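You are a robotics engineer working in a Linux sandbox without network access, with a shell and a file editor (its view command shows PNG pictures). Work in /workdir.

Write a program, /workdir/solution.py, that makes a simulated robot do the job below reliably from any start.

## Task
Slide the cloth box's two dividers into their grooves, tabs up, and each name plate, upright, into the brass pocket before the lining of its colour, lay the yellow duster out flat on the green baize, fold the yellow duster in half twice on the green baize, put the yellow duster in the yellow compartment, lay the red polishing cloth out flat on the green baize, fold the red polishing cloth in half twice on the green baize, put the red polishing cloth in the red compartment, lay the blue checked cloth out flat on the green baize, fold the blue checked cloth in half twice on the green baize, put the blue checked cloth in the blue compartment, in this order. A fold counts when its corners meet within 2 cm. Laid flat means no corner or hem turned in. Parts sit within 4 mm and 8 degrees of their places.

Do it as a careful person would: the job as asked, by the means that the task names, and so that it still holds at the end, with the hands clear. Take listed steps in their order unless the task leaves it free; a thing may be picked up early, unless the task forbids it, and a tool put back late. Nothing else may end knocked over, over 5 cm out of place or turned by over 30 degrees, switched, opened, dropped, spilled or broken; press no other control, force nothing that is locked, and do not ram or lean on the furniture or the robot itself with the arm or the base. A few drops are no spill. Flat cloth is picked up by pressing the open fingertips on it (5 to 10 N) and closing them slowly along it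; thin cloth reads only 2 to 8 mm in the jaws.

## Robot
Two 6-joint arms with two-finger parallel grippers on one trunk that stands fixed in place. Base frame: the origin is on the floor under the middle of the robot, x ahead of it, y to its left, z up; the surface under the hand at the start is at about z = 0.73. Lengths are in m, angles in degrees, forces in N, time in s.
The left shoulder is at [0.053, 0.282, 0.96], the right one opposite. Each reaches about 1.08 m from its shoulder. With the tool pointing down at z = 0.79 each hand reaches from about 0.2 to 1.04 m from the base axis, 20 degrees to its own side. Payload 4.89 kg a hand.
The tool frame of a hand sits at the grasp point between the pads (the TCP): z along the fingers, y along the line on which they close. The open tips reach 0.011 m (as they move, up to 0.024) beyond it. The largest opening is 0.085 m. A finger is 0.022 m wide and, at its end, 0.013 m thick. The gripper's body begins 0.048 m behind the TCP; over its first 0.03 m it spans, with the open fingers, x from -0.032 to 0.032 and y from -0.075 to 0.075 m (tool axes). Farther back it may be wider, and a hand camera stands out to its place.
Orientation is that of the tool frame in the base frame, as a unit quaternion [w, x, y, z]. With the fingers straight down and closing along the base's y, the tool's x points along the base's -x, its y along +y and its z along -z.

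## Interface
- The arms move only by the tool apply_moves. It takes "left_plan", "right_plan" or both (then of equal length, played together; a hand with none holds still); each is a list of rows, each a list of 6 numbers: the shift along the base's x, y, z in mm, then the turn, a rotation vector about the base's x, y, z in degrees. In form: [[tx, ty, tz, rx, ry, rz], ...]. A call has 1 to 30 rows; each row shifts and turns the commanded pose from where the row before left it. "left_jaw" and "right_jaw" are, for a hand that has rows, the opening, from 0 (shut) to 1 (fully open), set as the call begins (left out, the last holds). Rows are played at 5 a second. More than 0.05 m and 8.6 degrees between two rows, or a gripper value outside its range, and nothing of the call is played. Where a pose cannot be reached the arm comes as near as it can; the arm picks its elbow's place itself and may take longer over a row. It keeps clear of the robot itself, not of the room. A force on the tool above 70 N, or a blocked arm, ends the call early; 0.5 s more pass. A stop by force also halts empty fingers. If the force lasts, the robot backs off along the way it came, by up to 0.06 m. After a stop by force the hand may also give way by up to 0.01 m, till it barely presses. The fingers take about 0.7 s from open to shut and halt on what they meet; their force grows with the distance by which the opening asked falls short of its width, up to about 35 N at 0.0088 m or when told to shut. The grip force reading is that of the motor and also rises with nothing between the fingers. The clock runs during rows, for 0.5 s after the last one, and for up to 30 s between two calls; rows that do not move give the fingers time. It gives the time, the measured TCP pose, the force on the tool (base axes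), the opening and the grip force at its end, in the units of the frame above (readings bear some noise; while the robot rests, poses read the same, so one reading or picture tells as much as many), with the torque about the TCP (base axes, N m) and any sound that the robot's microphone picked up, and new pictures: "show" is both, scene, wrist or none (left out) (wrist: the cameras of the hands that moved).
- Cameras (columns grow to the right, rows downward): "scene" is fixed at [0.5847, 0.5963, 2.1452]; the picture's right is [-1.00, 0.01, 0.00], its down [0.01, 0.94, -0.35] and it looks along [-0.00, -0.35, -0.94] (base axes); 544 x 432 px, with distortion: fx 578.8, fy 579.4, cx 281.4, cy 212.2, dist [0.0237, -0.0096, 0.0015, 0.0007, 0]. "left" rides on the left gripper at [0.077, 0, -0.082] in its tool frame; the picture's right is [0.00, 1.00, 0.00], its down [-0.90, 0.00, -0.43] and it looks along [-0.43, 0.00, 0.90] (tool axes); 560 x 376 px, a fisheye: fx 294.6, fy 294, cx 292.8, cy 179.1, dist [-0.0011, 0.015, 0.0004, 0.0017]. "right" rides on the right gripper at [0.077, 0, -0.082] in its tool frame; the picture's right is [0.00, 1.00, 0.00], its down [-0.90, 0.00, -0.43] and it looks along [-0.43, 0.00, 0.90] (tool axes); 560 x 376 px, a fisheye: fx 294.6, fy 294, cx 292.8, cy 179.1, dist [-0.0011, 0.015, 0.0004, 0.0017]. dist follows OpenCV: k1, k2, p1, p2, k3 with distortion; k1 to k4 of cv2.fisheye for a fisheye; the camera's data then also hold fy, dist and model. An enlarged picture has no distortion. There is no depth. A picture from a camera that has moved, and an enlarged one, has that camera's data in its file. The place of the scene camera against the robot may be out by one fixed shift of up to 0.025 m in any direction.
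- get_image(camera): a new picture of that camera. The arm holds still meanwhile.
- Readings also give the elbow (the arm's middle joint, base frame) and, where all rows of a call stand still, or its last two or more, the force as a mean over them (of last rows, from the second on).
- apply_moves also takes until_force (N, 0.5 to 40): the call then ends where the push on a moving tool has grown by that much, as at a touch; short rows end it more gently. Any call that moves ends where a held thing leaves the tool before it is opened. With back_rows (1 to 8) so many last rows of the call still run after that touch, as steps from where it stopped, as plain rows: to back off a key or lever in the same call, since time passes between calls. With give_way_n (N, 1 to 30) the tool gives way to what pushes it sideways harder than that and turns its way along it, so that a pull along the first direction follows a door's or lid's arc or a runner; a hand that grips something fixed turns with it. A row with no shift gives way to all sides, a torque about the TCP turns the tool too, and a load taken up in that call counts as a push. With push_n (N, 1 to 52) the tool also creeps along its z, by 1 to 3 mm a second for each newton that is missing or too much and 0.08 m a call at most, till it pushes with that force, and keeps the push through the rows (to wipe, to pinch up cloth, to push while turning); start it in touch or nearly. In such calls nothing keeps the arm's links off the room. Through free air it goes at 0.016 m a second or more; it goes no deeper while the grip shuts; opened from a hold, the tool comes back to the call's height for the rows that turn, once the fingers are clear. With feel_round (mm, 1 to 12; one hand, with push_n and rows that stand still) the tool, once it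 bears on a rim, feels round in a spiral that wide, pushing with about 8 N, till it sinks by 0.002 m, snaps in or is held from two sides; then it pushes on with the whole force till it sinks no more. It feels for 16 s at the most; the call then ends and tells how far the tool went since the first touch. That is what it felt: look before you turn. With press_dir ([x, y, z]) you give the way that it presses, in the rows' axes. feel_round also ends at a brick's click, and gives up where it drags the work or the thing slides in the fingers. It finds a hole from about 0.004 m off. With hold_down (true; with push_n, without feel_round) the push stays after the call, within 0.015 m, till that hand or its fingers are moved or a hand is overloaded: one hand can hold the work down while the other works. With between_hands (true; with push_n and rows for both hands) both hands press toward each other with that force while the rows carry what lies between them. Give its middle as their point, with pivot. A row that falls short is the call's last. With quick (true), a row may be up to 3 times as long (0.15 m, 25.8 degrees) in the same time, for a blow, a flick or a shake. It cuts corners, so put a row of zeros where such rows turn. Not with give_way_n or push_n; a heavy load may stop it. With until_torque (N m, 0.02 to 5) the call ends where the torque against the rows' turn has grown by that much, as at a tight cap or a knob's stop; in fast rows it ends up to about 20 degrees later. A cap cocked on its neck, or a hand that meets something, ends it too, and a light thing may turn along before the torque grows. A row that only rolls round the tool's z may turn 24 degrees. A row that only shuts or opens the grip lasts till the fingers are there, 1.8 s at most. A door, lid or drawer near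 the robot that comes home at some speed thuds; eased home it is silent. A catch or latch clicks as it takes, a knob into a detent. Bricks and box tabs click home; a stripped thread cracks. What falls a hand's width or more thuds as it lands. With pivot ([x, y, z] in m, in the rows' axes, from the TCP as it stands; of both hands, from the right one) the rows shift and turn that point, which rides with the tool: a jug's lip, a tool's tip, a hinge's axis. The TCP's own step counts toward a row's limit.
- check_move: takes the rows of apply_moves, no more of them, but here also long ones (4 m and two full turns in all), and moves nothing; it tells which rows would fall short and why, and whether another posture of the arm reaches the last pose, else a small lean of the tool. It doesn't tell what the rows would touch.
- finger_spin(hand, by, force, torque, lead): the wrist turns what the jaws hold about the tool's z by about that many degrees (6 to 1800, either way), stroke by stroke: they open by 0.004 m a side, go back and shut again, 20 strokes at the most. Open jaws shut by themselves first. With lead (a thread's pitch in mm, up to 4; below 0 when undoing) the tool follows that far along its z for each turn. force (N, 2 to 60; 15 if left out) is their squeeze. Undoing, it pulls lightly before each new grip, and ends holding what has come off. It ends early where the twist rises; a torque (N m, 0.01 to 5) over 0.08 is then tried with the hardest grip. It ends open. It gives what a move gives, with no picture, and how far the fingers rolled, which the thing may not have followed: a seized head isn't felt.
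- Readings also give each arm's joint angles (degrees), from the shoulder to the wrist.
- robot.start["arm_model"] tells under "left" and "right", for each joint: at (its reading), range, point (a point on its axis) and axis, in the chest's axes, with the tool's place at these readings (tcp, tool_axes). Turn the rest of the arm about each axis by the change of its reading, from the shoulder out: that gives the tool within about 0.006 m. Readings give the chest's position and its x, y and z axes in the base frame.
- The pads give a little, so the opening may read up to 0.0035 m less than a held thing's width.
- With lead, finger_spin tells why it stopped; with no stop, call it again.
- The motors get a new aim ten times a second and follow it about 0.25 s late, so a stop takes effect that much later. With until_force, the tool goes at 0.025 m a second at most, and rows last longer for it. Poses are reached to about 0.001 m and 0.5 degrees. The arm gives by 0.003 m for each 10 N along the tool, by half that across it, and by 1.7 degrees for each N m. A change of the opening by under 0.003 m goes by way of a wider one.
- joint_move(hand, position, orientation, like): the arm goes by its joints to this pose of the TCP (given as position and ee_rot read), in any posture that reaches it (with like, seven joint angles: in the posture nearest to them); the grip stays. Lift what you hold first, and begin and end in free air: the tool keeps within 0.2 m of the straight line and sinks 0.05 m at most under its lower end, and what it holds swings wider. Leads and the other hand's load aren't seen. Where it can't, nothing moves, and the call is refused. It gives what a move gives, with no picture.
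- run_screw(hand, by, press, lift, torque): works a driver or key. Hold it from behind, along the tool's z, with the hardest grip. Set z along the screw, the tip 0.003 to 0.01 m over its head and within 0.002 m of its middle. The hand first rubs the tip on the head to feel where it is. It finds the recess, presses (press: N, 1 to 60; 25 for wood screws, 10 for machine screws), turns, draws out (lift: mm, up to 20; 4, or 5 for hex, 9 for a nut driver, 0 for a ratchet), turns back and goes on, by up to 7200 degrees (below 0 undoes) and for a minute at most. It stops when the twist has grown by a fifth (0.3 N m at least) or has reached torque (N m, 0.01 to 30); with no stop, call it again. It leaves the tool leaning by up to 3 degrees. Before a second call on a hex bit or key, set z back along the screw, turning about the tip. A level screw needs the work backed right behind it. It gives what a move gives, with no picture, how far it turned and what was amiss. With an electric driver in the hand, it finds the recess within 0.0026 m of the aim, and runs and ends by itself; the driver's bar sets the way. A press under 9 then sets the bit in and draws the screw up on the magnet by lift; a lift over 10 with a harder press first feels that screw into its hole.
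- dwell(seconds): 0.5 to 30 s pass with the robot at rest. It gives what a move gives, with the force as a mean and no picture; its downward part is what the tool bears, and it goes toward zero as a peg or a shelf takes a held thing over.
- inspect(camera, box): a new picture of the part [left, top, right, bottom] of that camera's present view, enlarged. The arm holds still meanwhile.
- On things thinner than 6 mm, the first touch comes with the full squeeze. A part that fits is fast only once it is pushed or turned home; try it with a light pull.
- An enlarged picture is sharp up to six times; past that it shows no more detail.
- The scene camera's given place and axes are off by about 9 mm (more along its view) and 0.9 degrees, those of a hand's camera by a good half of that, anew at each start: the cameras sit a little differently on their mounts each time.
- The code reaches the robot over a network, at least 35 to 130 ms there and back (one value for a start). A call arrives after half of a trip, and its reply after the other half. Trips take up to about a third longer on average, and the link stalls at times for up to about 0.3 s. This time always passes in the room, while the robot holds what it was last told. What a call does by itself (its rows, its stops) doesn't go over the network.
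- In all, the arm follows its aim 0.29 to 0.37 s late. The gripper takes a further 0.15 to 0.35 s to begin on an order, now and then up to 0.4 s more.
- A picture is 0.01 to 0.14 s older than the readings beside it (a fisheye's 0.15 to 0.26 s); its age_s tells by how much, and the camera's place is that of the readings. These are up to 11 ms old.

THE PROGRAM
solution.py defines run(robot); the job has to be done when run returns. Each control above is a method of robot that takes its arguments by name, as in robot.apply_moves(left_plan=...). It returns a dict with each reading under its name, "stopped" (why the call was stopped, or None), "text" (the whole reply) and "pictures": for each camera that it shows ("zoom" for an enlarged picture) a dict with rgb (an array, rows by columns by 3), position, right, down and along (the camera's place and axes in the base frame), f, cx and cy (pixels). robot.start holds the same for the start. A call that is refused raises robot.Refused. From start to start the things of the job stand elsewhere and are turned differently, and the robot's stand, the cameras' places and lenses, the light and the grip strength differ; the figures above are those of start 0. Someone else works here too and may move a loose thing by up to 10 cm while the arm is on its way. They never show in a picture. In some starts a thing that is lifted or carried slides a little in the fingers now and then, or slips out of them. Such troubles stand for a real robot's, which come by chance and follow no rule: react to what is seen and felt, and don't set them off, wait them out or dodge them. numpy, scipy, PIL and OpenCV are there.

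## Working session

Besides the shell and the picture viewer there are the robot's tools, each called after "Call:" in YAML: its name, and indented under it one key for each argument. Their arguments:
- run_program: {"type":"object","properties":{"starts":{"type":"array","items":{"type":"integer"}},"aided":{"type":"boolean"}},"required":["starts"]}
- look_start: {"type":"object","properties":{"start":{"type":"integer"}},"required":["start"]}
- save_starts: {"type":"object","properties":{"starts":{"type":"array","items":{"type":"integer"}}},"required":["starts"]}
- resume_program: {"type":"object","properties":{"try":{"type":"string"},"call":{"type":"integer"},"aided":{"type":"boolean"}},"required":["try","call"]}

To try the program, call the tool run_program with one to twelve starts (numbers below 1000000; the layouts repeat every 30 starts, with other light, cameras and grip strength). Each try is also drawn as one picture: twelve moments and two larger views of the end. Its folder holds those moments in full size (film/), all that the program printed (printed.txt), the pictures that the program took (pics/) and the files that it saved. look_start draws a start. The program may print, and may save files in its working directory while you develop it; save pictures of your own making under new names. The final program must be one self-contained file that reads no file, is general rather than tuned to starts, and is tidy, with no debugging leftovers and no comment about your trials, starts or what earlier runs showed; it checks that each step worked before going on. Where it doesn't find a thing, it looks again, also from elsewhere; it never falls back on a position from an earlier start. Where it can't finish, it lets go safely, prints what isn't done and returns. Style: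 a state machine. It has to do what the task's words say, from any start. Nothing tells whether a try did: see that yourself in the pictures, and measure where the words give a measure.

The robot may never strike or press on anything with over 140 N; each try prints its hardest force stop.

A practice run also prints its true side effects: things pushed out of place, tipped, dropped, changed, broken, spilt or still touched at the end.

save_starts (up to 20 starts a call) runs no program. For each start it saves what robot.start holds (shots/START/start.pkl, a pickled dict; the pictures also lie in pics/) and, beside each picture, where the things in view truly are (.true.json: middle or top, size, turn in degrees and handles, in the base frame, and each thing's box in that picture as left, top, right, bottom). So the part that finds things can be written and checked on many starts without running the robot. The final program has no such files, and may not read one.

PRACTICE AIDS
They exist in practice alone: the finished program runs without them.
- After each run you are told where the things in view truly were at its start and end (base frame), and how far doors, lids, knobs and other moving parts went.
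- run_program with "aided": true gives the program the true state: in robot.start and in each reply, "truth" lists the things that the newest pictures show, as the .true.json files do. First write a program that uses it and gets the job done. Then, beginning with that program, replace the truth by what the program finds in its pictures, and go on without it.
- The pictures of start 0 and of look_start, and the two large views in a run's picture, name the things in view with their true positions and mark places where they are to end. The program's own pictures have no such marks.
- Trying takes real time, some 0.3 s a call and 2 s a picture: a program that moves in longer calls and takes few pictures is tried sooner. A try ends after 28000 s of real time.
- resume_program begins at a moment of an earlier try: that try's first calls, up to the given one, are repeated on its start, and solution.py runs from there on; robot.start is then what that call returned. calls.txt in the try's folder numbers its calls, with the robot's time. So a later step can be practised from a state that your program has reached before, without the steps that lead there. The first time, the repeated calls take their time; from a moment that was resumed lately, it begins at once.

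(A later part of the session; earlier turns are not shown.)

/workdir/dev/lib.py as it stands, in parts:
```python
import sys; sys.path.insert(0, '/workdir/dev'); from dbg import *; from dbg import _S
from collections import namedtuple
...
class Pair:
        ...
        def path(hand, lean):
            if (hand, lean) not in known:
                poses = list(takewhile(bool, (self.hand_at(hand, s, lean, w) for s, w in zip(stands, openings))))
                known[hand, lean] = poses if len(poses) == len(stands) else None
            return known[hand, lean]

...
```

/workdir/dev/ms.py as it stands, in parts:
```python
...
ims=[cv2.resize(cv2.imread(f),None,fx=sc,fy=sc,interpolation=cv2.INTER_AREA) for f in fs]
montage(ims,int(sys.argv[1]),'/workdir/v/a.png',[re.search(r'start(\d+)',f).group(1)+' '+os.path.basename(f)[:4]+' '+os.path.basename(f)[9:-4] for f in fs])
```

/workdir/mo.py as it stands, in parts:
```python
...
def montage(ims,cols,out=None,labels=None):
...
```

```bash
cd /workdir; grep "FLAT\|FAILED\|trouble\|GAVE" runs/021*/log.txt | sed 's/runs.021_//; s/.log.txt//' | cut -c1-110; cat > dev/m3.py <<'E'
"""m3.py cols scale pattern : rows of consecutive dbg images _0,_1,_2"""
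import sys,glob,os,cv2,re,numpy as np
sys.path.insert(0,'/workdir'); from mo import montage
fs=sorted(glob.glob(sys.argv[3]),key=lambda f:(os.path.basename(f)[9:],f)); sc=float(sys.argv[2]); ims=[];lab=[]
for f in fs:
    al=sorted(glob.glob(os.path.dirname(f)+'/*')); k=al.index(f); part=[cv2.resize(cv2.imread(g),(int(286*sc),int(286*sc)),interpolation=cv2.INTER_AREA) for g in al[k:k+3]]
    ims.append(np.hstack(part)); lab.append(re.search(r'start(\d+)',f).group(1)+' '+os.path.basename(f)[:4]+' '+os.path.basename(f)[9:-4])
montage(ims,int(sys.argv[1]),'/workdir/v/a.png',lab)
E
python3 dev/m3.py 3 0.75 'runs/021*/dbg/*_B0*_0.jpg'
```

```text
start1:[c110 t184 r472] FLAT after 6
start1:[c187 t304 r775] FAILED the right hand did not get where it was sent
start19:[c42 t67 r196] trouble the cloth was not caught by both hands
start19:[c51 t79 r218] trouble the cloth was not caught by both hands
start19:[c61 t92 r247] trouble the cloth was not caught by both hands
start19:[c70 t103 r275] trouble the left hand did not get where it was sent
start19:[c128 t195 r494] FLAT after 8
start19:[c248 t371 r893] FAILED the right hand did not get where it was sent
start2:[c50 t77 r193] FLAT after 2
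start2:[c75 t124 r306] FAILED the right hand did not get where it was sent
start26:[c62 t102 r262] FLAT after 3
start3:[c23 t37 r95] trouble the cloth was not caught by both hands
start3:[c82 t137 r341] FLAT after 4
start3:[c109 t187 r437] FAILED the left hand did not get where it was sent
start3:[c113 t191 r444] FAILED the left hand cannot reach that place
start4:[c89 t151 r406] FLAT after 4
start5:[c82 t134 r341] FLAT after 4
start5:[c203 t315 r790] FAILED the right hand did not get where it was sent
start6:[c7 t8 r11] trouble the left hand did not get where it was sent
start6:[c13 t16 r19] trouble the left hand did not get where it was sent
start6:[c26 t35 r62] trouble the left hand did not get where it was sent
start6:[c77 t123 r284] FLAT after 2
start7:[c91 t157 r401] FLAT after 5
start8:[c49 t76 r213] FLAT after 2
start9:[c50 t80 r197] FLAT after 2
start9:[c168 t253 r602] FAILED the left hand did not get where it was sent
```

View /workdir/v/a.png

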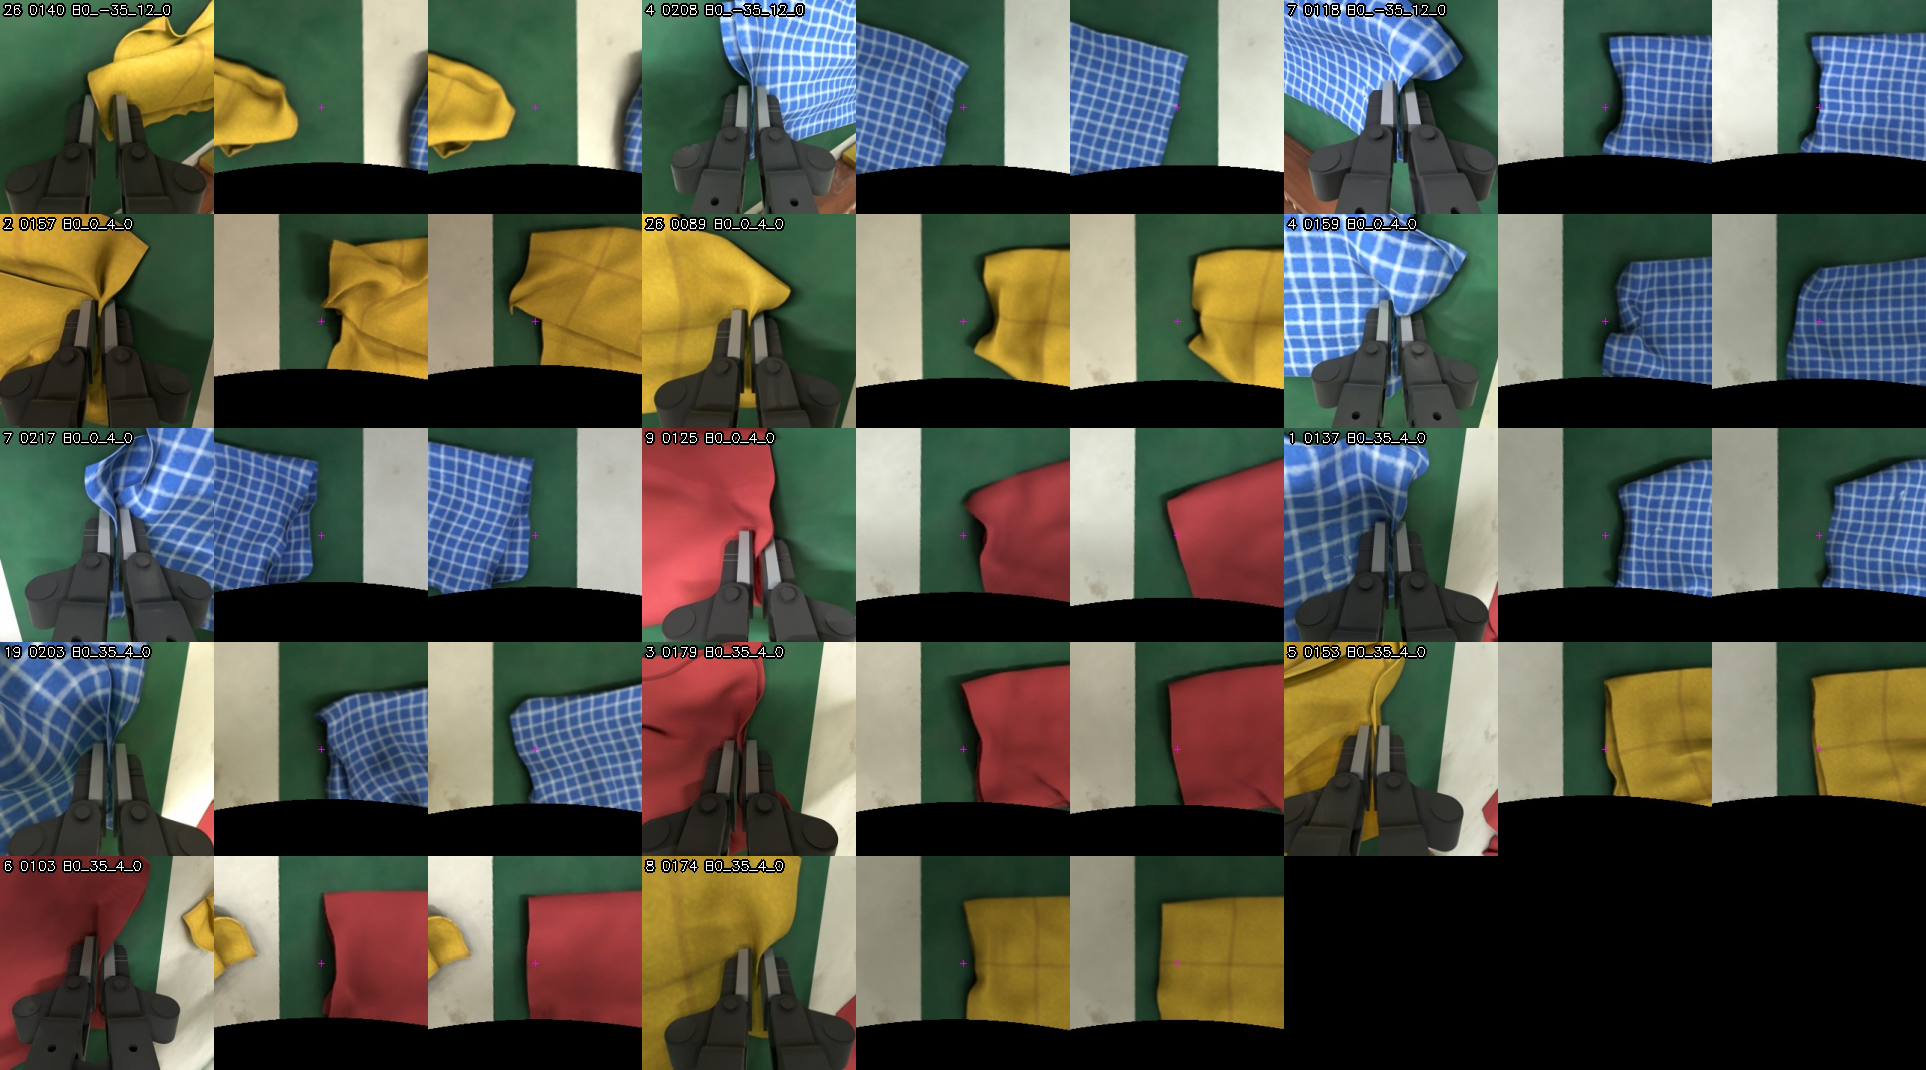

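```bash
cd /workdir && ls && ls runs | tail -30 && wc -l src/*.py exp/*.py
```

```text
build.py
dev
exp
mo.py
mont.py
pics
runs
sh.sh
shots
solution.py
src
start0
tab.py
v
019_start4
019_start5
019_start6
019_start7
019_start8
019_start9
020_start0
020_start1
020_start19
020_start2
020_start26
020_start3
020_start4
020_start5
020_start6
020_start7
020_start8
020_start9
021_start0
021_start1
021_start19
021_start2
021_start26
021_start3
021_start4
021_start5
021_start6
021_start7
021_start8
021_start9
   334 src/a_geometry.py
   267 src/b_robot.py
   140 src/c_table.py
    88 src/e_outline.py
   145 src/f_pair.py
   192 src/g_cloth.py
   123 exp/cl.py
   163 exp/common.py
     5 exp/e1.py
    46 exp/e10.py
    15 exp/e11.py
    52 exp/e12.py
    79 exp/e13.py
    80 exp/e14.py
   128 exp/e15.py
    72 exp/e16.py
    16 exp/e2.py
    20 exp/e3.py
    17 exp/e4.py
    13 exp/e5.py
    13 exp/e6.py
    22 exp/e7.py
    35 exp/e8.py
    73 exp/e9.py
  2138 total
```

```bash
cd /workdir && cat src/a_geometry.py src/b_robot.py
```

```text
from collections import namedtuple
from itertools import combinations, product, takewhile

import cv2
import numpy as np
from scipy.optimize import least_squares
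from scipy.spatial.transform import Rotation

HANDS = ("left", "right")
OTHER = {"left": "right", "right": "left"}
SIDE = {"left": 1.0, "right": -1.0}
UP = np.array([0.0, 0.0, 1.0])
GAMMA = 2.2


class Trouble(Exception):
    """A step did not work and cannot go on as planned."""


# ---------------------------------------------------------------- geometry

def unit(v):
    v = np.asarray(v, float)
    return v / max(np.linalg.norm(v), 1e-12)


def at(xy, z):
    return np.array([xy[0], xy[1], z], float)


def heading(v):
    return float(np.degrees(np.arctan2(v[1], v[0])))


def toward(degrees):
    return np.array([np.cos(np.radians(degrees)), np.sin(np.radians(degrees))])


def wrap(degrees, period=360.0):
    return (degrees + period / 2) % period - period / 2


def across(v):
    return np.array([-v[1], v[0]])


def turn(vector_degrees):
    return Rotation.from_rotvec(np.asarray(vector_degrees, float), degrees=True).as_matrix()


def turn_between(a, b):
    """The rotation vector, in degrees about the base axes, that takes a to b."""
    return Rotation.from_matrix(b @ a.T).as_rotvec(degrees=True)


def pointing(yaw=0.0, lean=0.0, azimuth=0.0):
    """Tool axes: fingers down, turned by yaw, then leaned so that they point toward azimuth."""
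    axis = -across(toward(azimuth))
    return turn(at(axis, 0) * lean) @ turn(UP * yaw) @ np.diag([-1.0, 1.0, -1.0])


class Pose:
    """A rigid placement: axes as the columns of r, origin p."""

    def __init__(self, p, r=None):
        self.p = np.array(p, float)
        self.r = np.eye(3) if r is None else np.array(r, float)

    @staticmethod
    def flat(x, y, z, yaw):
        return Pose([x, y, z], turn(UP * yaw))

    def __call__(self, points):
        return np.asarray(points, float) @ self.r.T + self.p

    def __mul__(self, other):
        return Pose(self(other.p), self.r @ other.r)

    def inverse(self):
        return Pose(-self.r.T @ self.p, self.r.T)

    def shifted(self, by):
        return Pose(self.p + np.asarray(by, float), self.r)

    def nudged(self, six):
        """Shifted (mm) and turned (degrees) along and about its own axes."""
        return self * Pose(np.asarray(six[:3]) / 1000, turn(six[3:]))

    @property
    def yaw(self):
        return heading(self.r[:, 0])


def rectangle(half_x, half_y, z=0.0, middle=(0.0, 0.0)):
    """Corners, counter-clockwise."""
    return np.array([[middle[0] + a * half_x, middle[1] + b * half_y, z]
                     for a, b in ((1, 1), (-1, 1), (-1, -1), (1, -1))])


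def sides(corners):
    return [(corners[k], corners[(k + 1) % len(corners)]) for k in range(len(corners))]


# ---------------------------------------------------------------- pictures

def sample(image, pixels):
    """Bilinear samples of an image at an array of (column, row) positions."""
    shape = pixels.shape[:-1]
    flat = np.ascontiguousarray(pixels, np.float32).reshape(-1, 2)
    count = len(flat)
    flat = np.vstack([flat, np.zeros((-count % 1024, 2), np.float32)]).reshape(-1, 1024, 2)
    out = cv2.remap(image, flat, None, cv2.INTER_LINEAR, borderMode=cv2.BORDER_CONSTANT)
    return out.reshape((-1,) + image.shape[2:])[:count].reshape(shape + image.shape[2:])


class View:
    """A picture with its camera.

    mount is the correction of the camera's given place; grip is the pose and the opening
    of the hand that carries it.
    """

    def __init__(self, camera, picture, mount=np.zeros(6), grip=None):
        self.camera, self.grip = camera, grip
        self.rgb = picture["rgb"].astype(np.float32)
        self.size = np.array(self.rgb.shape[1::-1])
        axes = np.column_stack([picture["right"], picture["down"], picture["along"]])
        self.given = Pose(picture["position"], Rotation.from_matrix(axes).as_matrix())
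        self.focal = np.array([picture["f"], picture.get("fy", picture["f"])])
        self.centre = np.array([picture["cx"], picture["cy"]]) - 0.5
        self.model = picture.get("model")
        self.dist = picture.get("dist")
        self.pose = self.given.nudged(mount)

    def project(self, points, pose=None):
        c = (pose or self.pose).inverse()(points)
        if self.model == "fisheye":
            r = np.maximum(np.hypot(c[..., 0], c[..., 1]), 1e-9)
            angle = np.arctan2(r, c[..., 2])
            xy = c[..., :2] * (self._bent(np.minimum(angle, 1.5)) / r)[..., None]
        else:
            xy = c[..., :2] / np.maximum(c[..., 2:], 1e-3)
            if self.model:
                xy = self._distorted(np.clip(xy, -1.5, 1.5))
        return xy * self.focal + self.centre

    def _bent(self, angle):
        return angle * (1 + sum(k * angle ** (2 * n + 2) for n, k in enumerate(self.dist)))

    def _distorted(self, xy):
        k1, k2, p1, p2, k3 = self.dist
        x, y = xy[..., 0], xy[..., 1]
        s = x * x + y * y
        g = 1 + s * (k1 + s * (k2 + s * k3))
        return np.stack([x * g + 2 * p1 * x * y + p2 * (s + 2 * x * x),
                         y * g + p1 * (s + 2 * y * y) + 2 * p2 * x * y], -1)

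    def rays(self, pixels):
        seen = (np.asarray(pixels, float) - self.centre) / self.focal
        if self.model == "fisheye":
            r = np.maximum(np.linalg.norm(seen, axis=-1, keepdims=True), 1e-9)
            angle = r.copy()
            for _ in range(6):
                angle -= (self._bent(angle) - r) * angle / self._bent(angle)
            d = np.concatenate([seen / r * np.sin(angle), np.cos(angle)], -1)
        else:
            xy = seen.copy()
            for _ in range(6 if self.model else 0):
                xy -= self._distorted(xy) - seen
            d = np.concatenate([xy, np.ones_like(xy[..., :1])], -1)
            d /= np.linalg.norm(d, axis=-1, keepdims=True)
        return d @ self.pose.r.T

    def on_level(self, pixels, z):
        """Where the pixels' rays meet the level plane at z."""
        d = self.rays(pixels)
        return self.pose.p + d * ((z - self.pose.p[2]) / np.minimum(d[..., 2:], -1e-6))

    def shows(self, pixels, margin=1.0):
        return np.all((pixels >= margin) & (pixels <= self.size - 1 - margin), axis=-1)

    def sees(self, points):
        """Which points are in the picture and not behind the hand's own fingers."""
        shown = self.shows(self.project(points), 2)
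        if self.grip is None:
            return shown
        pose, opening = self.grip
        eye = pose.inverse()(self.pose.p)
        way = pose.inverse()(points) - eye
        front, back = (eye + way * (x - eye[0]) / np.minimum(way[..., :1], -1e-6) for x in (0.02, -0.014))
        between_pads = np.abs(back[..., 1]) < opening / 2 - 0.005
        beside = np.abs(front[..., 1]) > opening / 2 + np.where(front[..., 2] > -0.008, 0.02, 0.036)
        return shown & ((between_pads | beside) & (front[..., 2] > -0.03) | (front[..., 2] > tip_reach(opening) - 0.002))

    def colours(self, points):
        """The colours seen at points of the room; black where they are out of the picture."""
        pixels = self.project(points)
        return sample(self.rgb, pixels) * self.shows(pixels)[..., None]


class Plan:
    """A grid of square cells on a level plane; rows run along x and columns along y."""

    def __init__(self, low, high, z, cell):
        self.low, self.cell = np.array(low, float), cell
        self.shape = tuple(np.round((np.array(high) - self.low) / cell).astype(int))
        rows, columns = np.indices(self.shape)
        self.points = np.dstack([self.low[0] + rows * cell, self.low[1] + columns * cell,
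                                 np.full(self.shape, float(z))])

    def place(self, pixels):
        return self.low + np.asarray(pixels, float)[..., ::-1] * self.cell

    def pixel(self, points):
        return ((np.asarray(points, float)[..., :2] - self.low) / self.cell)[..., ::-1]

    def region(self, polygon):
        mask = np.zeros(self.shape, np.uint8)
        cv2.fillPoly(mask, [np.round(self.pixel(polygon) * 16).astype(np.int32)], 1, shift=4)
        return mask > 0


def hue_saturation_value(rgb):
    hsv = cv2.cvtColor(np.ascontiguousarray(rgb, np.float32).reshape(-1, 1, 3) / 255, cv2.COLOR_RGB2HSV)
    return [hsv[..., k].reshape(rgb.shape[:-1]) for k in range(3)]


# Middle of the hue, its spread, and the least saturation.
HUES = {"green": (138, 38, 0.26), "yellow": (45, 13, 0.60), "red": (358, 11, 0.52),
        "blue": (218, 24, 0.20), "oak": (32, 10, 0.36)}


def coloured(rgb, colour):
    """Which of the samples have the named colour; "pale" is the table top or a label."""
    hue, saturation, value = hue_saturation_value(rgb)
    if colour == "pale":
        return (saturation < 0.36) & (value > 0.27)
    middle, spread, least = HUES[colour]
    return (np.abs(wrap(hue - middle)) < spread) & (saturation > least) & (value > 0.08)


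def biggest_patch(mask):
    count, labels, stats, _ = cv2.connectedComponentsWithStats(mask.astype(np.uint8))
    if count < 2:
        return np.zeros(mask.shape, bool)
    return labels == 1 + np.argmax(stats[1:, cv2.CC_STAT_AREA])


def morph(mask, how, size):
    disc = cv2.getStructuringElement(cv2.MORPH_ELLIPSE, (size, size))
    return cv2.morphologyEx(mask.astype(np.uint8), how, disc) > 0


def trace_edge(view, a, b, reach, test, spacing=4.0):
    """Find the edge that is expected from a to b, at most reach pixels to either side.

    test(colours on the left, colours on the right) tells where a step is of the right
    kind, left and right as seen in the picture when going from a to b. Gives the shares
    along the edge at which it was found, the pixels, and the picture's normals there.
    """
    coarse = view.project(a + np.linspace(0, 1, 9)[:, None] * (b - a))
    count = int(np.clip(np.linalg.norm(np.diff(coarse, axis=0), axis=1).sum() / spacing, 3, 80))
    share = (np.arange(count) + 0.5) / count
    points = a + share[:, None] * (b - a)
    pixels = view.project(points)
    along = view.project(points + 1e-3 * (b - a)) - pixels
    along /= np.maximum(np.linalg.norm(along, axis=1, keepdims=True), 1e-9)
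    normal = np.column_stack([-along[:, 1], along[:, 0]])
    offsets = np.arange(-np.ceil(reach) - 3.5, np.ceil(reach) + 3.6, 0.5)
    lines = pixels[:, None] + offsets[:, None] * normal[:, None]
    profile = sum(sample(view.rgb, lines + k * along[:, None]) for k in (-1.0, 0.0, 1.0)) / 3
    inner = np.arange(7, len(offsets) - 7)
    before, after = profile[:, inner - 6], profile[:, inner + 6]
    step = np.linalg.norm(profile[:, inner + 2] - profile[:, inner - 2], axis=-1)
    visible = view.shows(lines[:, inner - 7], 2) & view.shows(lines[:, inner + 7], 2)
    best = np.argmax(step * (test(before, after) & visible), axis=1)
    k = np.arange(count)
    good = (test(before, after) & visible)[k, best] & (step[k, best] > 10)
    left, right = before[k, best] ** GAMMA, after[k, best] ** GAMMA
    window = profile[k[:, None], inner[best][:, None] + np.arange(-5, 6)] ** GAMMA
    blend = np.einsum("nkc,nc->nk", window - left[:, None], right - left)
    blend /= np.maximum(np.sum((right - left) ** 2, axis=1), 1.0)[:, None]
    where = offsets[inner[best]] + 0.5 * (5.5 - np.clip(blend, 0, 1).sum(axis=1))
    return share[good], (pixels + where[:, None] * normal)[good], normal[good]


def fit_edges(views, edges, start, sigma, reaches, cameras=None):
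    """Fit a model's numbers so that its edges lie on those in the pictures.

    edges(numbers) lists (a, b, test); sigma is how far each number may stray from start;
    reaches are the search widths of the passes, in metres; cameras(numbers, view), if
    given, is the pose of a view's camera. Gives the numbers and, for each edge, the
    number of pixels that agree with them.
    """
    start, sigma = np.array(start, float), np.array(sigma, float)
    numbers = start.copy()
    support = np.zeros(len(edges(numbers)))
    for reach in reaches:
        found = []
        for view in views:
            if cameras:
                view.pose = cameras(numbers, view)
            parts = []
            for index, (a, b, test) in enumerate(edges(numbers)):
                width = reach * view.focal[0] / np.linalg.norm((a + b) / 2 - view.pose.p)
                share, pixels, normal = trace_edge(view, a, b, max(width, 1.5), test)
                parts.append(np.column_stack([np.full(len(share), index), share, pixels, normal]))
            found.append(np.vstack(parts))

        def misses(scaled):
            trial = start + scaled * sigma
            ends = np.array([edge[:2] for edge in edges(trial)])
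            out = []
            for view, rows in zip(views, found):
                a, b = ends[rows[:, 0].astype(int)].transpose(1, 0, 2)
                seen = view.project(a + rows[:, 1:2] * (b - a), cameras(trial, view) if cameras else None)
                out.append(np.sum((seen - rows[:, 2:4]) * rows[:, 4:6], axis=1))
            return np.concatenate(out + [0.4 * scaled])

        scaled = least_squares(misses, (numbers - start) / sigma, loss="soft_l1", f_scale=0.4, max_nfev=25).x
        scaled = least_squares(misses, scaled, loss="cauchy", f_scale=0.6, max_nfev=15).x
        numbers = start + scaled * sigma
        indices = np.vstack(found)[:, 0].astype(int)
        support = np.bincount(indices, np.abs(misses(scaled)[:len(indices)]) < 1.0, len(support))
        fit_edges.last = (found, misses(scaled)[:len(indices)])  #DBG
    if cameras:
        for view in views:
            view.pose = cameras(numbers, view)
    return numbers, support


def between(left, right):
    """An edge test for two named colours."""
    return lambda a, b: coloured(a, left) & coloured(b, right)
# ---------------------------------------------------------------- the arms

WIDEST = 0.085
CAMERA = np.array([0.077, 0.0, -0.082])
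HAND_BALLS = np.array([[0, 0.03, 0.005, 0.02], [0, -0.03, 0.005, 0.02], [0, 0.04, -0.04, 0.027],
                       [0, -0.04, -0.04, 0.027], [0, 0.03, -0.075, 0.036], [0, -0.03, -0.075, 0.036],
                       [0.082, 0, -0.092, 0.028], [-0.045, 0, -0.11, 0.024], [0, 0, -0.115, 0.045],
                       [0, 0, -0.16, 0.046], [0, 0, -0.2, 0.05], [0, 0, -0.26, 0.05]])


def tip_reach(opening):
    """How far the fingertips stand beyond the TCP at this opening."""
    return np.sqrt(0.057 ** 2 - (opening / 2 - 0.005) ** 2) - 0.0325


def hand_points(opening):
    """Points on the outside of the fingers, the gripper's body and the camera, in the tool's frame."""
    tip, half = tip_reach(opening), opening / 2
    profile = np.array([[half, tip], [half + 0.013, tip], [half + 0.015, tip - 0.033],
                        [half + 0.036, tip - 0.052], [0.066 + 0.1 * opening, -0.075]])
    line = np.vstack([np.linspace(a, b, n, endpoint=False) for a, b, n in zip(profile, profile[1:], (2, 4, 3, 6))])
    fingers = [(x * (1 + 12 * (tip - z)), side * y, z) for x in (-0.011, 0, 0.011) for side in (-1, 1) for y, z in line]
    palm = product((-0.036, 0, 0.036), (-0.024, -0.008, 0.008, 0.024), (-0.049,))
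    camera = product((0.055, 0.07, 0.085, 0.104), (-0.024, -0.008, 0.008, 0.024), (-0.07,))
    return np.array([*fingers, *palm, *camera])


def tips_at(point, r, opening):
    """The pose that has the middle of the fingertips over point, and their lowest edge at its height."""
    lowest = 0.011 * abs(r[2, 0]) + (opening / 2 + 0.013) * abs(r[2, 1])
    return Pose(np.asarray(point) - tip_reach(opening) * r[:, 2] + lowest * UP, r)


def swing_and_twist(r):
    """Split tool axes into a lean (rotation vector, degrees) and a yaw before it."""
    axis = np.cross(-UP, r[:, 2])
    lean = unit(axis) * np.degrees(np.arctan2(np.linalg.norm(axis), -r[2, 2]))
    return lean, heading(-(turn(-lean) @ r)[:, 0])


class Arm:
    """What one arm can reach, worked out from the robot's own model of it."""

    def __init__(self, model, chest):
        points = np.array(model["point"]) + chest
        pitch = np.array(model["axis"][1])
        tcp = np.array(model["tcp"]) + chest

        def in_plane(v):
            return np.linalg.norm(v - pitch * (v @ pitch))

        self.base = points[0]
        self.offset = (points[5] - points[0]) @ pitch
        self.upper, self.fore = in_plane(points[3] - points[1]), in_plane(points[4] - points[3])
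        self.crank = in_plane(points[6] - points[5] - np.array(model["axis"][6])
                              * ((points[6] - points[5]) @ model["axis"][6]))
        self.hand_length = abs((tcp - points[5]) @ model["axis"][6])

    def wrist(self, pose):
        return pose.p - self.hand_length * pose.r[:, 2]

    def heading(self, pose):
        out = (self.wrist(pose) - self.base)[:2]
        return heading(out) - np.degrees(np.arcsin(np.clip(self.offset / np.linalg.norm(out), -1, 1)))

    def links(self, pose):
        """The axis of the arm's bending joints, that of the wrist's middle one, and the forearm's end."""
        pitch = at(across(toward(self.heading(pose))), 0)
        crank = unit(np.cross(pose.r[:, 2], pitch))
        return pitch, crank, self.wrist(pose) - self.crank * crank - self.offset * pitch

    def slack(self, pose):
        """Room left before a joint's end, in metres; below zero the pose is out of reach."""
        pitch, crank, end = self.links(pose)
        length = np.linalg.norm(end - self.base)
        roll = np.degrees(np.arccos(np.clip(-pose.r[:, 0] @ crank, -1, 1)))
        return min(self.upper + self.fore - 0.012 - length, length - 0.17, (168 - roll) / 500,
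                   (0.9 - abs(pose.r[:, 2] @ pitch)) / 4)

    def balls(self, pose):
        """Balls (x, y, z, radius) that fill the hand and the forearm."""
        pitch, crank, end = self.links(pose)
        length = np.linalg.norm(end - self.base)
        along = (end - self.base) / length
        run = (length ** 2 + self.upper ** 2 - self.fore ** 2) / (2 * length)
        elbow = self.base + run * along + np.sqrt(max(self.upper ** 2 - run ** 2, 0)) * np.cross(along, pitch)
        joints = [self.wrist(pose), end + self.offset * pitch, end, elbow]
        chain = np.vstack([np.linspace(a, b, n) for a, b, n in zip(joints, joints[1:], (4, 5, 11))])
        return np.vstack([np.column_stack([pose(HAND_BALLS[:, :3]), HAND_BALLS[:, 3]]),
                          np.column_stack([chain, np.full(len(chain), 0.055)])])

    def yaw(self, pose):
        """The tool's yaw, counted so that equal steps of it do not cross the wrist's stop."""
        ahead = self.heading(pose)
        return ahead + wrap(swing_and_twist(pose.r)[1] - ahead)

    def between(self, a, b, share):
        lean = (1 - share) * swing_and_twist(a.r)[0] + share * swing_and_twist(b.r)[0]
        yaw = (1 - share) * self.yaw(a) + share * self.yaw(b)
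        return Pose(a.p + share * (b.p - a.p), turn(lean) @ pointing(yaw))


class Body:
    """The robot: moves by poses, and takes pictures with corrected cameras."""

    def __init__(self, robot):
        self.robot = robot
        self.readings = robot.start
        chest = np.array(robot.start["chest position"])
        self.arms = {hand: Arm(robot.start["arm_model"][hand], chest) for hand in HANDS}
        self.mounts = {camera: np.zeros(6) for camera in HANDS + ("scene",)}
        self.obstacles = {}

    def pose(self, hand):
        w, x, y, z = self.readings[hand + "_ee_rot"]
        return Pose(self.readings[hand + "_position"], Rotation.from_quat([x, y, z, w]).as_matrix())

    def opening(self, hand):
        return self.readings[hand + "_opening"]

    def force(self, hand):
        return np.array(self.readings.get(hand + "_mean force", self.readings[hand + "_contact_force"]))

    def reaches(self, hand, pose):
        return self.arms[hand].slack(pose) > 0

    def clearance(self, poses):
        """The gap between the two arms at these poses."""
        a, b = (self.arms[hand].balls(poses[hand]) for hand in HANDS)
        return np.min(np.linalg.norm(a[:, None, :3] - b[:, :3], axis=2) - a[:, None, 3] - b[:, 3])

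    def room(self, pose, opening, without=()):
        """The gap between a hand at this pose and the nearest obstacle; these are lists of (pose, half size)."""
        points, gap = pose(hand_points(opening)), np.inf
        for name, blocks in self.obstacles.items():
            for place, half in blocks if name not in without else ():
                out = np.abs((points - place.p) @ place.r) - half
                gap = min(gap, np.min(np.linalg.norm(np.maximum(out, 0), axis=1) + np.minimum(out.max(axis=1), 0)))
        return gap

    def outward(self, hand, point):
        return heading(np.asarray(point)[:2] - self.arms[hand].base[:2])

    def play(self, rows, jaws=None, **options):
        """Play rows for one hand or both; tells whether they ran to their end."""
        count = max(len(r) for r in rows.values())
        rows = {hand: list(r) + [np.zeros(6)] * (count - len(r)) for hand, r in rows.items()}
        orders = {hand + "_jaw": float(np.clip(width / WIDEST, 0, 1)) for hand, width in (jaws or {}).items()}
        for first in range(0, count, 30):
            plans = {hand + "_plan": [[float(v) for v in row] for row in r[first:first + 30]]
                     for hand, r in rows.items()}
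            self.readings = self.robot.apply_moves(**plans, **orders, **options)
            orders = {}
            dbg_call(self, plans, jaws, options)  #DBG
            if self.readings["stopped"]:
                return False
        return True

    def rows_along(self, paths, step, degrees):
        """Rows that lead each hand through its poses, the hands keeping step with each other."""
        rows = {hand: [] for hand in paths}
        last = {hand: self.pose(hand) for hand in paths}
        for goals in zip(*paths.values()):
            goals = dict(zip(paths, goals))
            count = 1
            for hand, goal in goals.items():
                marks = [self.arms[hand].between(last[hand], goal, s) for s in np.linspace(0, 1, 9)]
                angle = 8 * max(np.linalg.norm(turn_between(a.r, b.r)) for a, b in zip(marks, marks[1:]))
                count = max(count, np.linalg.norm(goal.p - last[hand].p) / step, angle / degrees)
            count = int(np.ceil(count))
            for hand, goal in goals.items():
                marks = [self.arms[hand].between(last[hand], goal, s) for s in np.linspace(0, 1, count + 1)]
                rows[hand] += [np.r_[(b.p - a.p) * 1000, turn_between(a.r, b.r)] for a, b in zip(marks, marks[1:])]
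            last = goals
        return rows

    def follow(self, paths, step=0.045, degrees=8.0, jaws=None, rest=0, **options):
        """Lead hands through lists of poses; tells whether no stop came in between."""
        rows = self.rows_along(paths, step, degrees)
        for hand in rows:
            rows[hand] += [np.zeros(6)] * rest
        return self.play(rows, jaws, **options)

    def travel(self, paths, **how):
        """Follow paths through free air, and make sure that the hands arrive."""
        done = self.follow(paths, **how)
        for hand, path in paths.items():
            here = self.pose(hand)
            miss = np.linalg.norm(here.p - path[-1].p), np.linalg.norm(turn_between(here.r, path[-1].r))
            if not done or miss[0] > 0.015 or miss[1] > 5:
                raise Trouble(f"the {hand} hand did not get where it was sent")

    def hurry(self, paths, **how):
        """Travel briskly, for empty hands well above the table."""
        self.travel(paths, step=0.08, degrees=17.0, quick=True, **how)

    def settle(self, goals):
        """Take out what is left between the hands and their goals."""
        for _ in range(2):
            if all(np.linalg.norm(self.pose(hand).p - goal.p) < 0.0005 and
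                   np.linalg.norm(turn_between(self.pose(hand).r, goal.r)) < 0.25 for hand, goal in goals.items()):
                break
            self.follow({hand: [goal] for hand, goal in goals.items()})

    def shift(self, shifts, step=0.045, jaws=None, **options):
        """Shift hands from their commanded places."""
        count = max(1, int(np.ceil(max(np.linalg.norm(s) for s in shifts.values()) / step)))
        return self.play({hand: [np.r_[np.asarray(s) * 1000 / count, 0, 0, 0]] * count
                          for hand, s in shifts.items()}, jaws, **options)

    def stay(self, hands, rows=1, jaw=None, **options):
        jaws = None if jaw is None else {hand: jaw for hand in hands}
        return self.play({hand: [np.zeros(6)] * rows for hand in hands}, jaws, **options)

    def press(self, hands):
        """Bear down with the fingertips on what lies just under them."""
        for _ in range(6):
            if all(self.force(hand)[2] > 3 for hand in hands):
                break
            self.stay(hands, 2, push_n=7)

    def pinch(self, hands):
        """Press the open fingertips down on cloth, and close them along it."""
        self.press(hands)
        self.stay(hands, 2, jaw=0, push_n=7)

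    def sweep(self, ways, first, last):
        """Pressing down, go from one opening to another with one finger at rest; ways point to the other finger."""
        count = int(np.ceil(abs(last - first) / 0.012))
        for opening in np.linspace(first, last, count + 1)[1:]:
            rows = {hand: [np.r_[way * 500 * (last - first) / count, 0, 0, 0, 0], np.zeros(6)] for hand, way in ways.items()}
            self.play(rows, {hand: opening for hand in ways}, push_n=7)

    def holds_cloth(self, hand):
        return self.opening(hand) > 0.0006

    def look(self, camera, box=None):
        if box is None:
            reply = self.robot.get_image(camera=camera)
            _S["truth"] = reply.get("truth")  #DBG
            picture = reply["pictures"][camera]
        else:
            picture = self.robot.inspect(camera=camera, box=[int(v) for v in box])["pictures"]["zoom"]
        grip = (self.pose(camera), self.opening(camera)) if camera in HANDS else None
        dbg_view(camera, picture, self.mounts[camera], grip)  #DBG
        return View(camera, picture, self.mounts[camera], grip)

    def viewpoint(self, hand, target, distance, yaw=0.0, off_axis=15.0, lean=0.0, azimuth=None):
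        """A pose from which the hand's camera sees target, off_axis degrees from the fingers' way."""
        sight = turn([0, -off_axis, 0]) @ UP
        away = self.outward(hand, target)
        for more in range(0, 61, 3):
            r = pointing(yaw, lean, yaw if azimuth is None else azimuth)
            r = turn(at(-across(toward(away)), 0) * more) @ r
            pose = Pose(np.asarray(target) - r @ (distance * sight + CAMERA), r)
            if self.reaches(hand, pose):
                return pose
        raise Trouble(f"the {hand} hand cannot get a view of that place")

    def stance(self, hand, point, yaw=0.0, lean=0.0, azimuth=0.0):
        """A pose with the TCP at point, leaned away from the shoulder no more than it takes."""
        away = at(-across(toward(self.outward(hand, point))), 0)
        for more in range(0, 76, 3):
            pose = Pose(point, turn(away * more) @ pointing(yaw, lean, azimuth))
            if self.reaches(hand, pose):
                return pose
        raise Trouble(f"the {hand} hand cannot reach that place")
```

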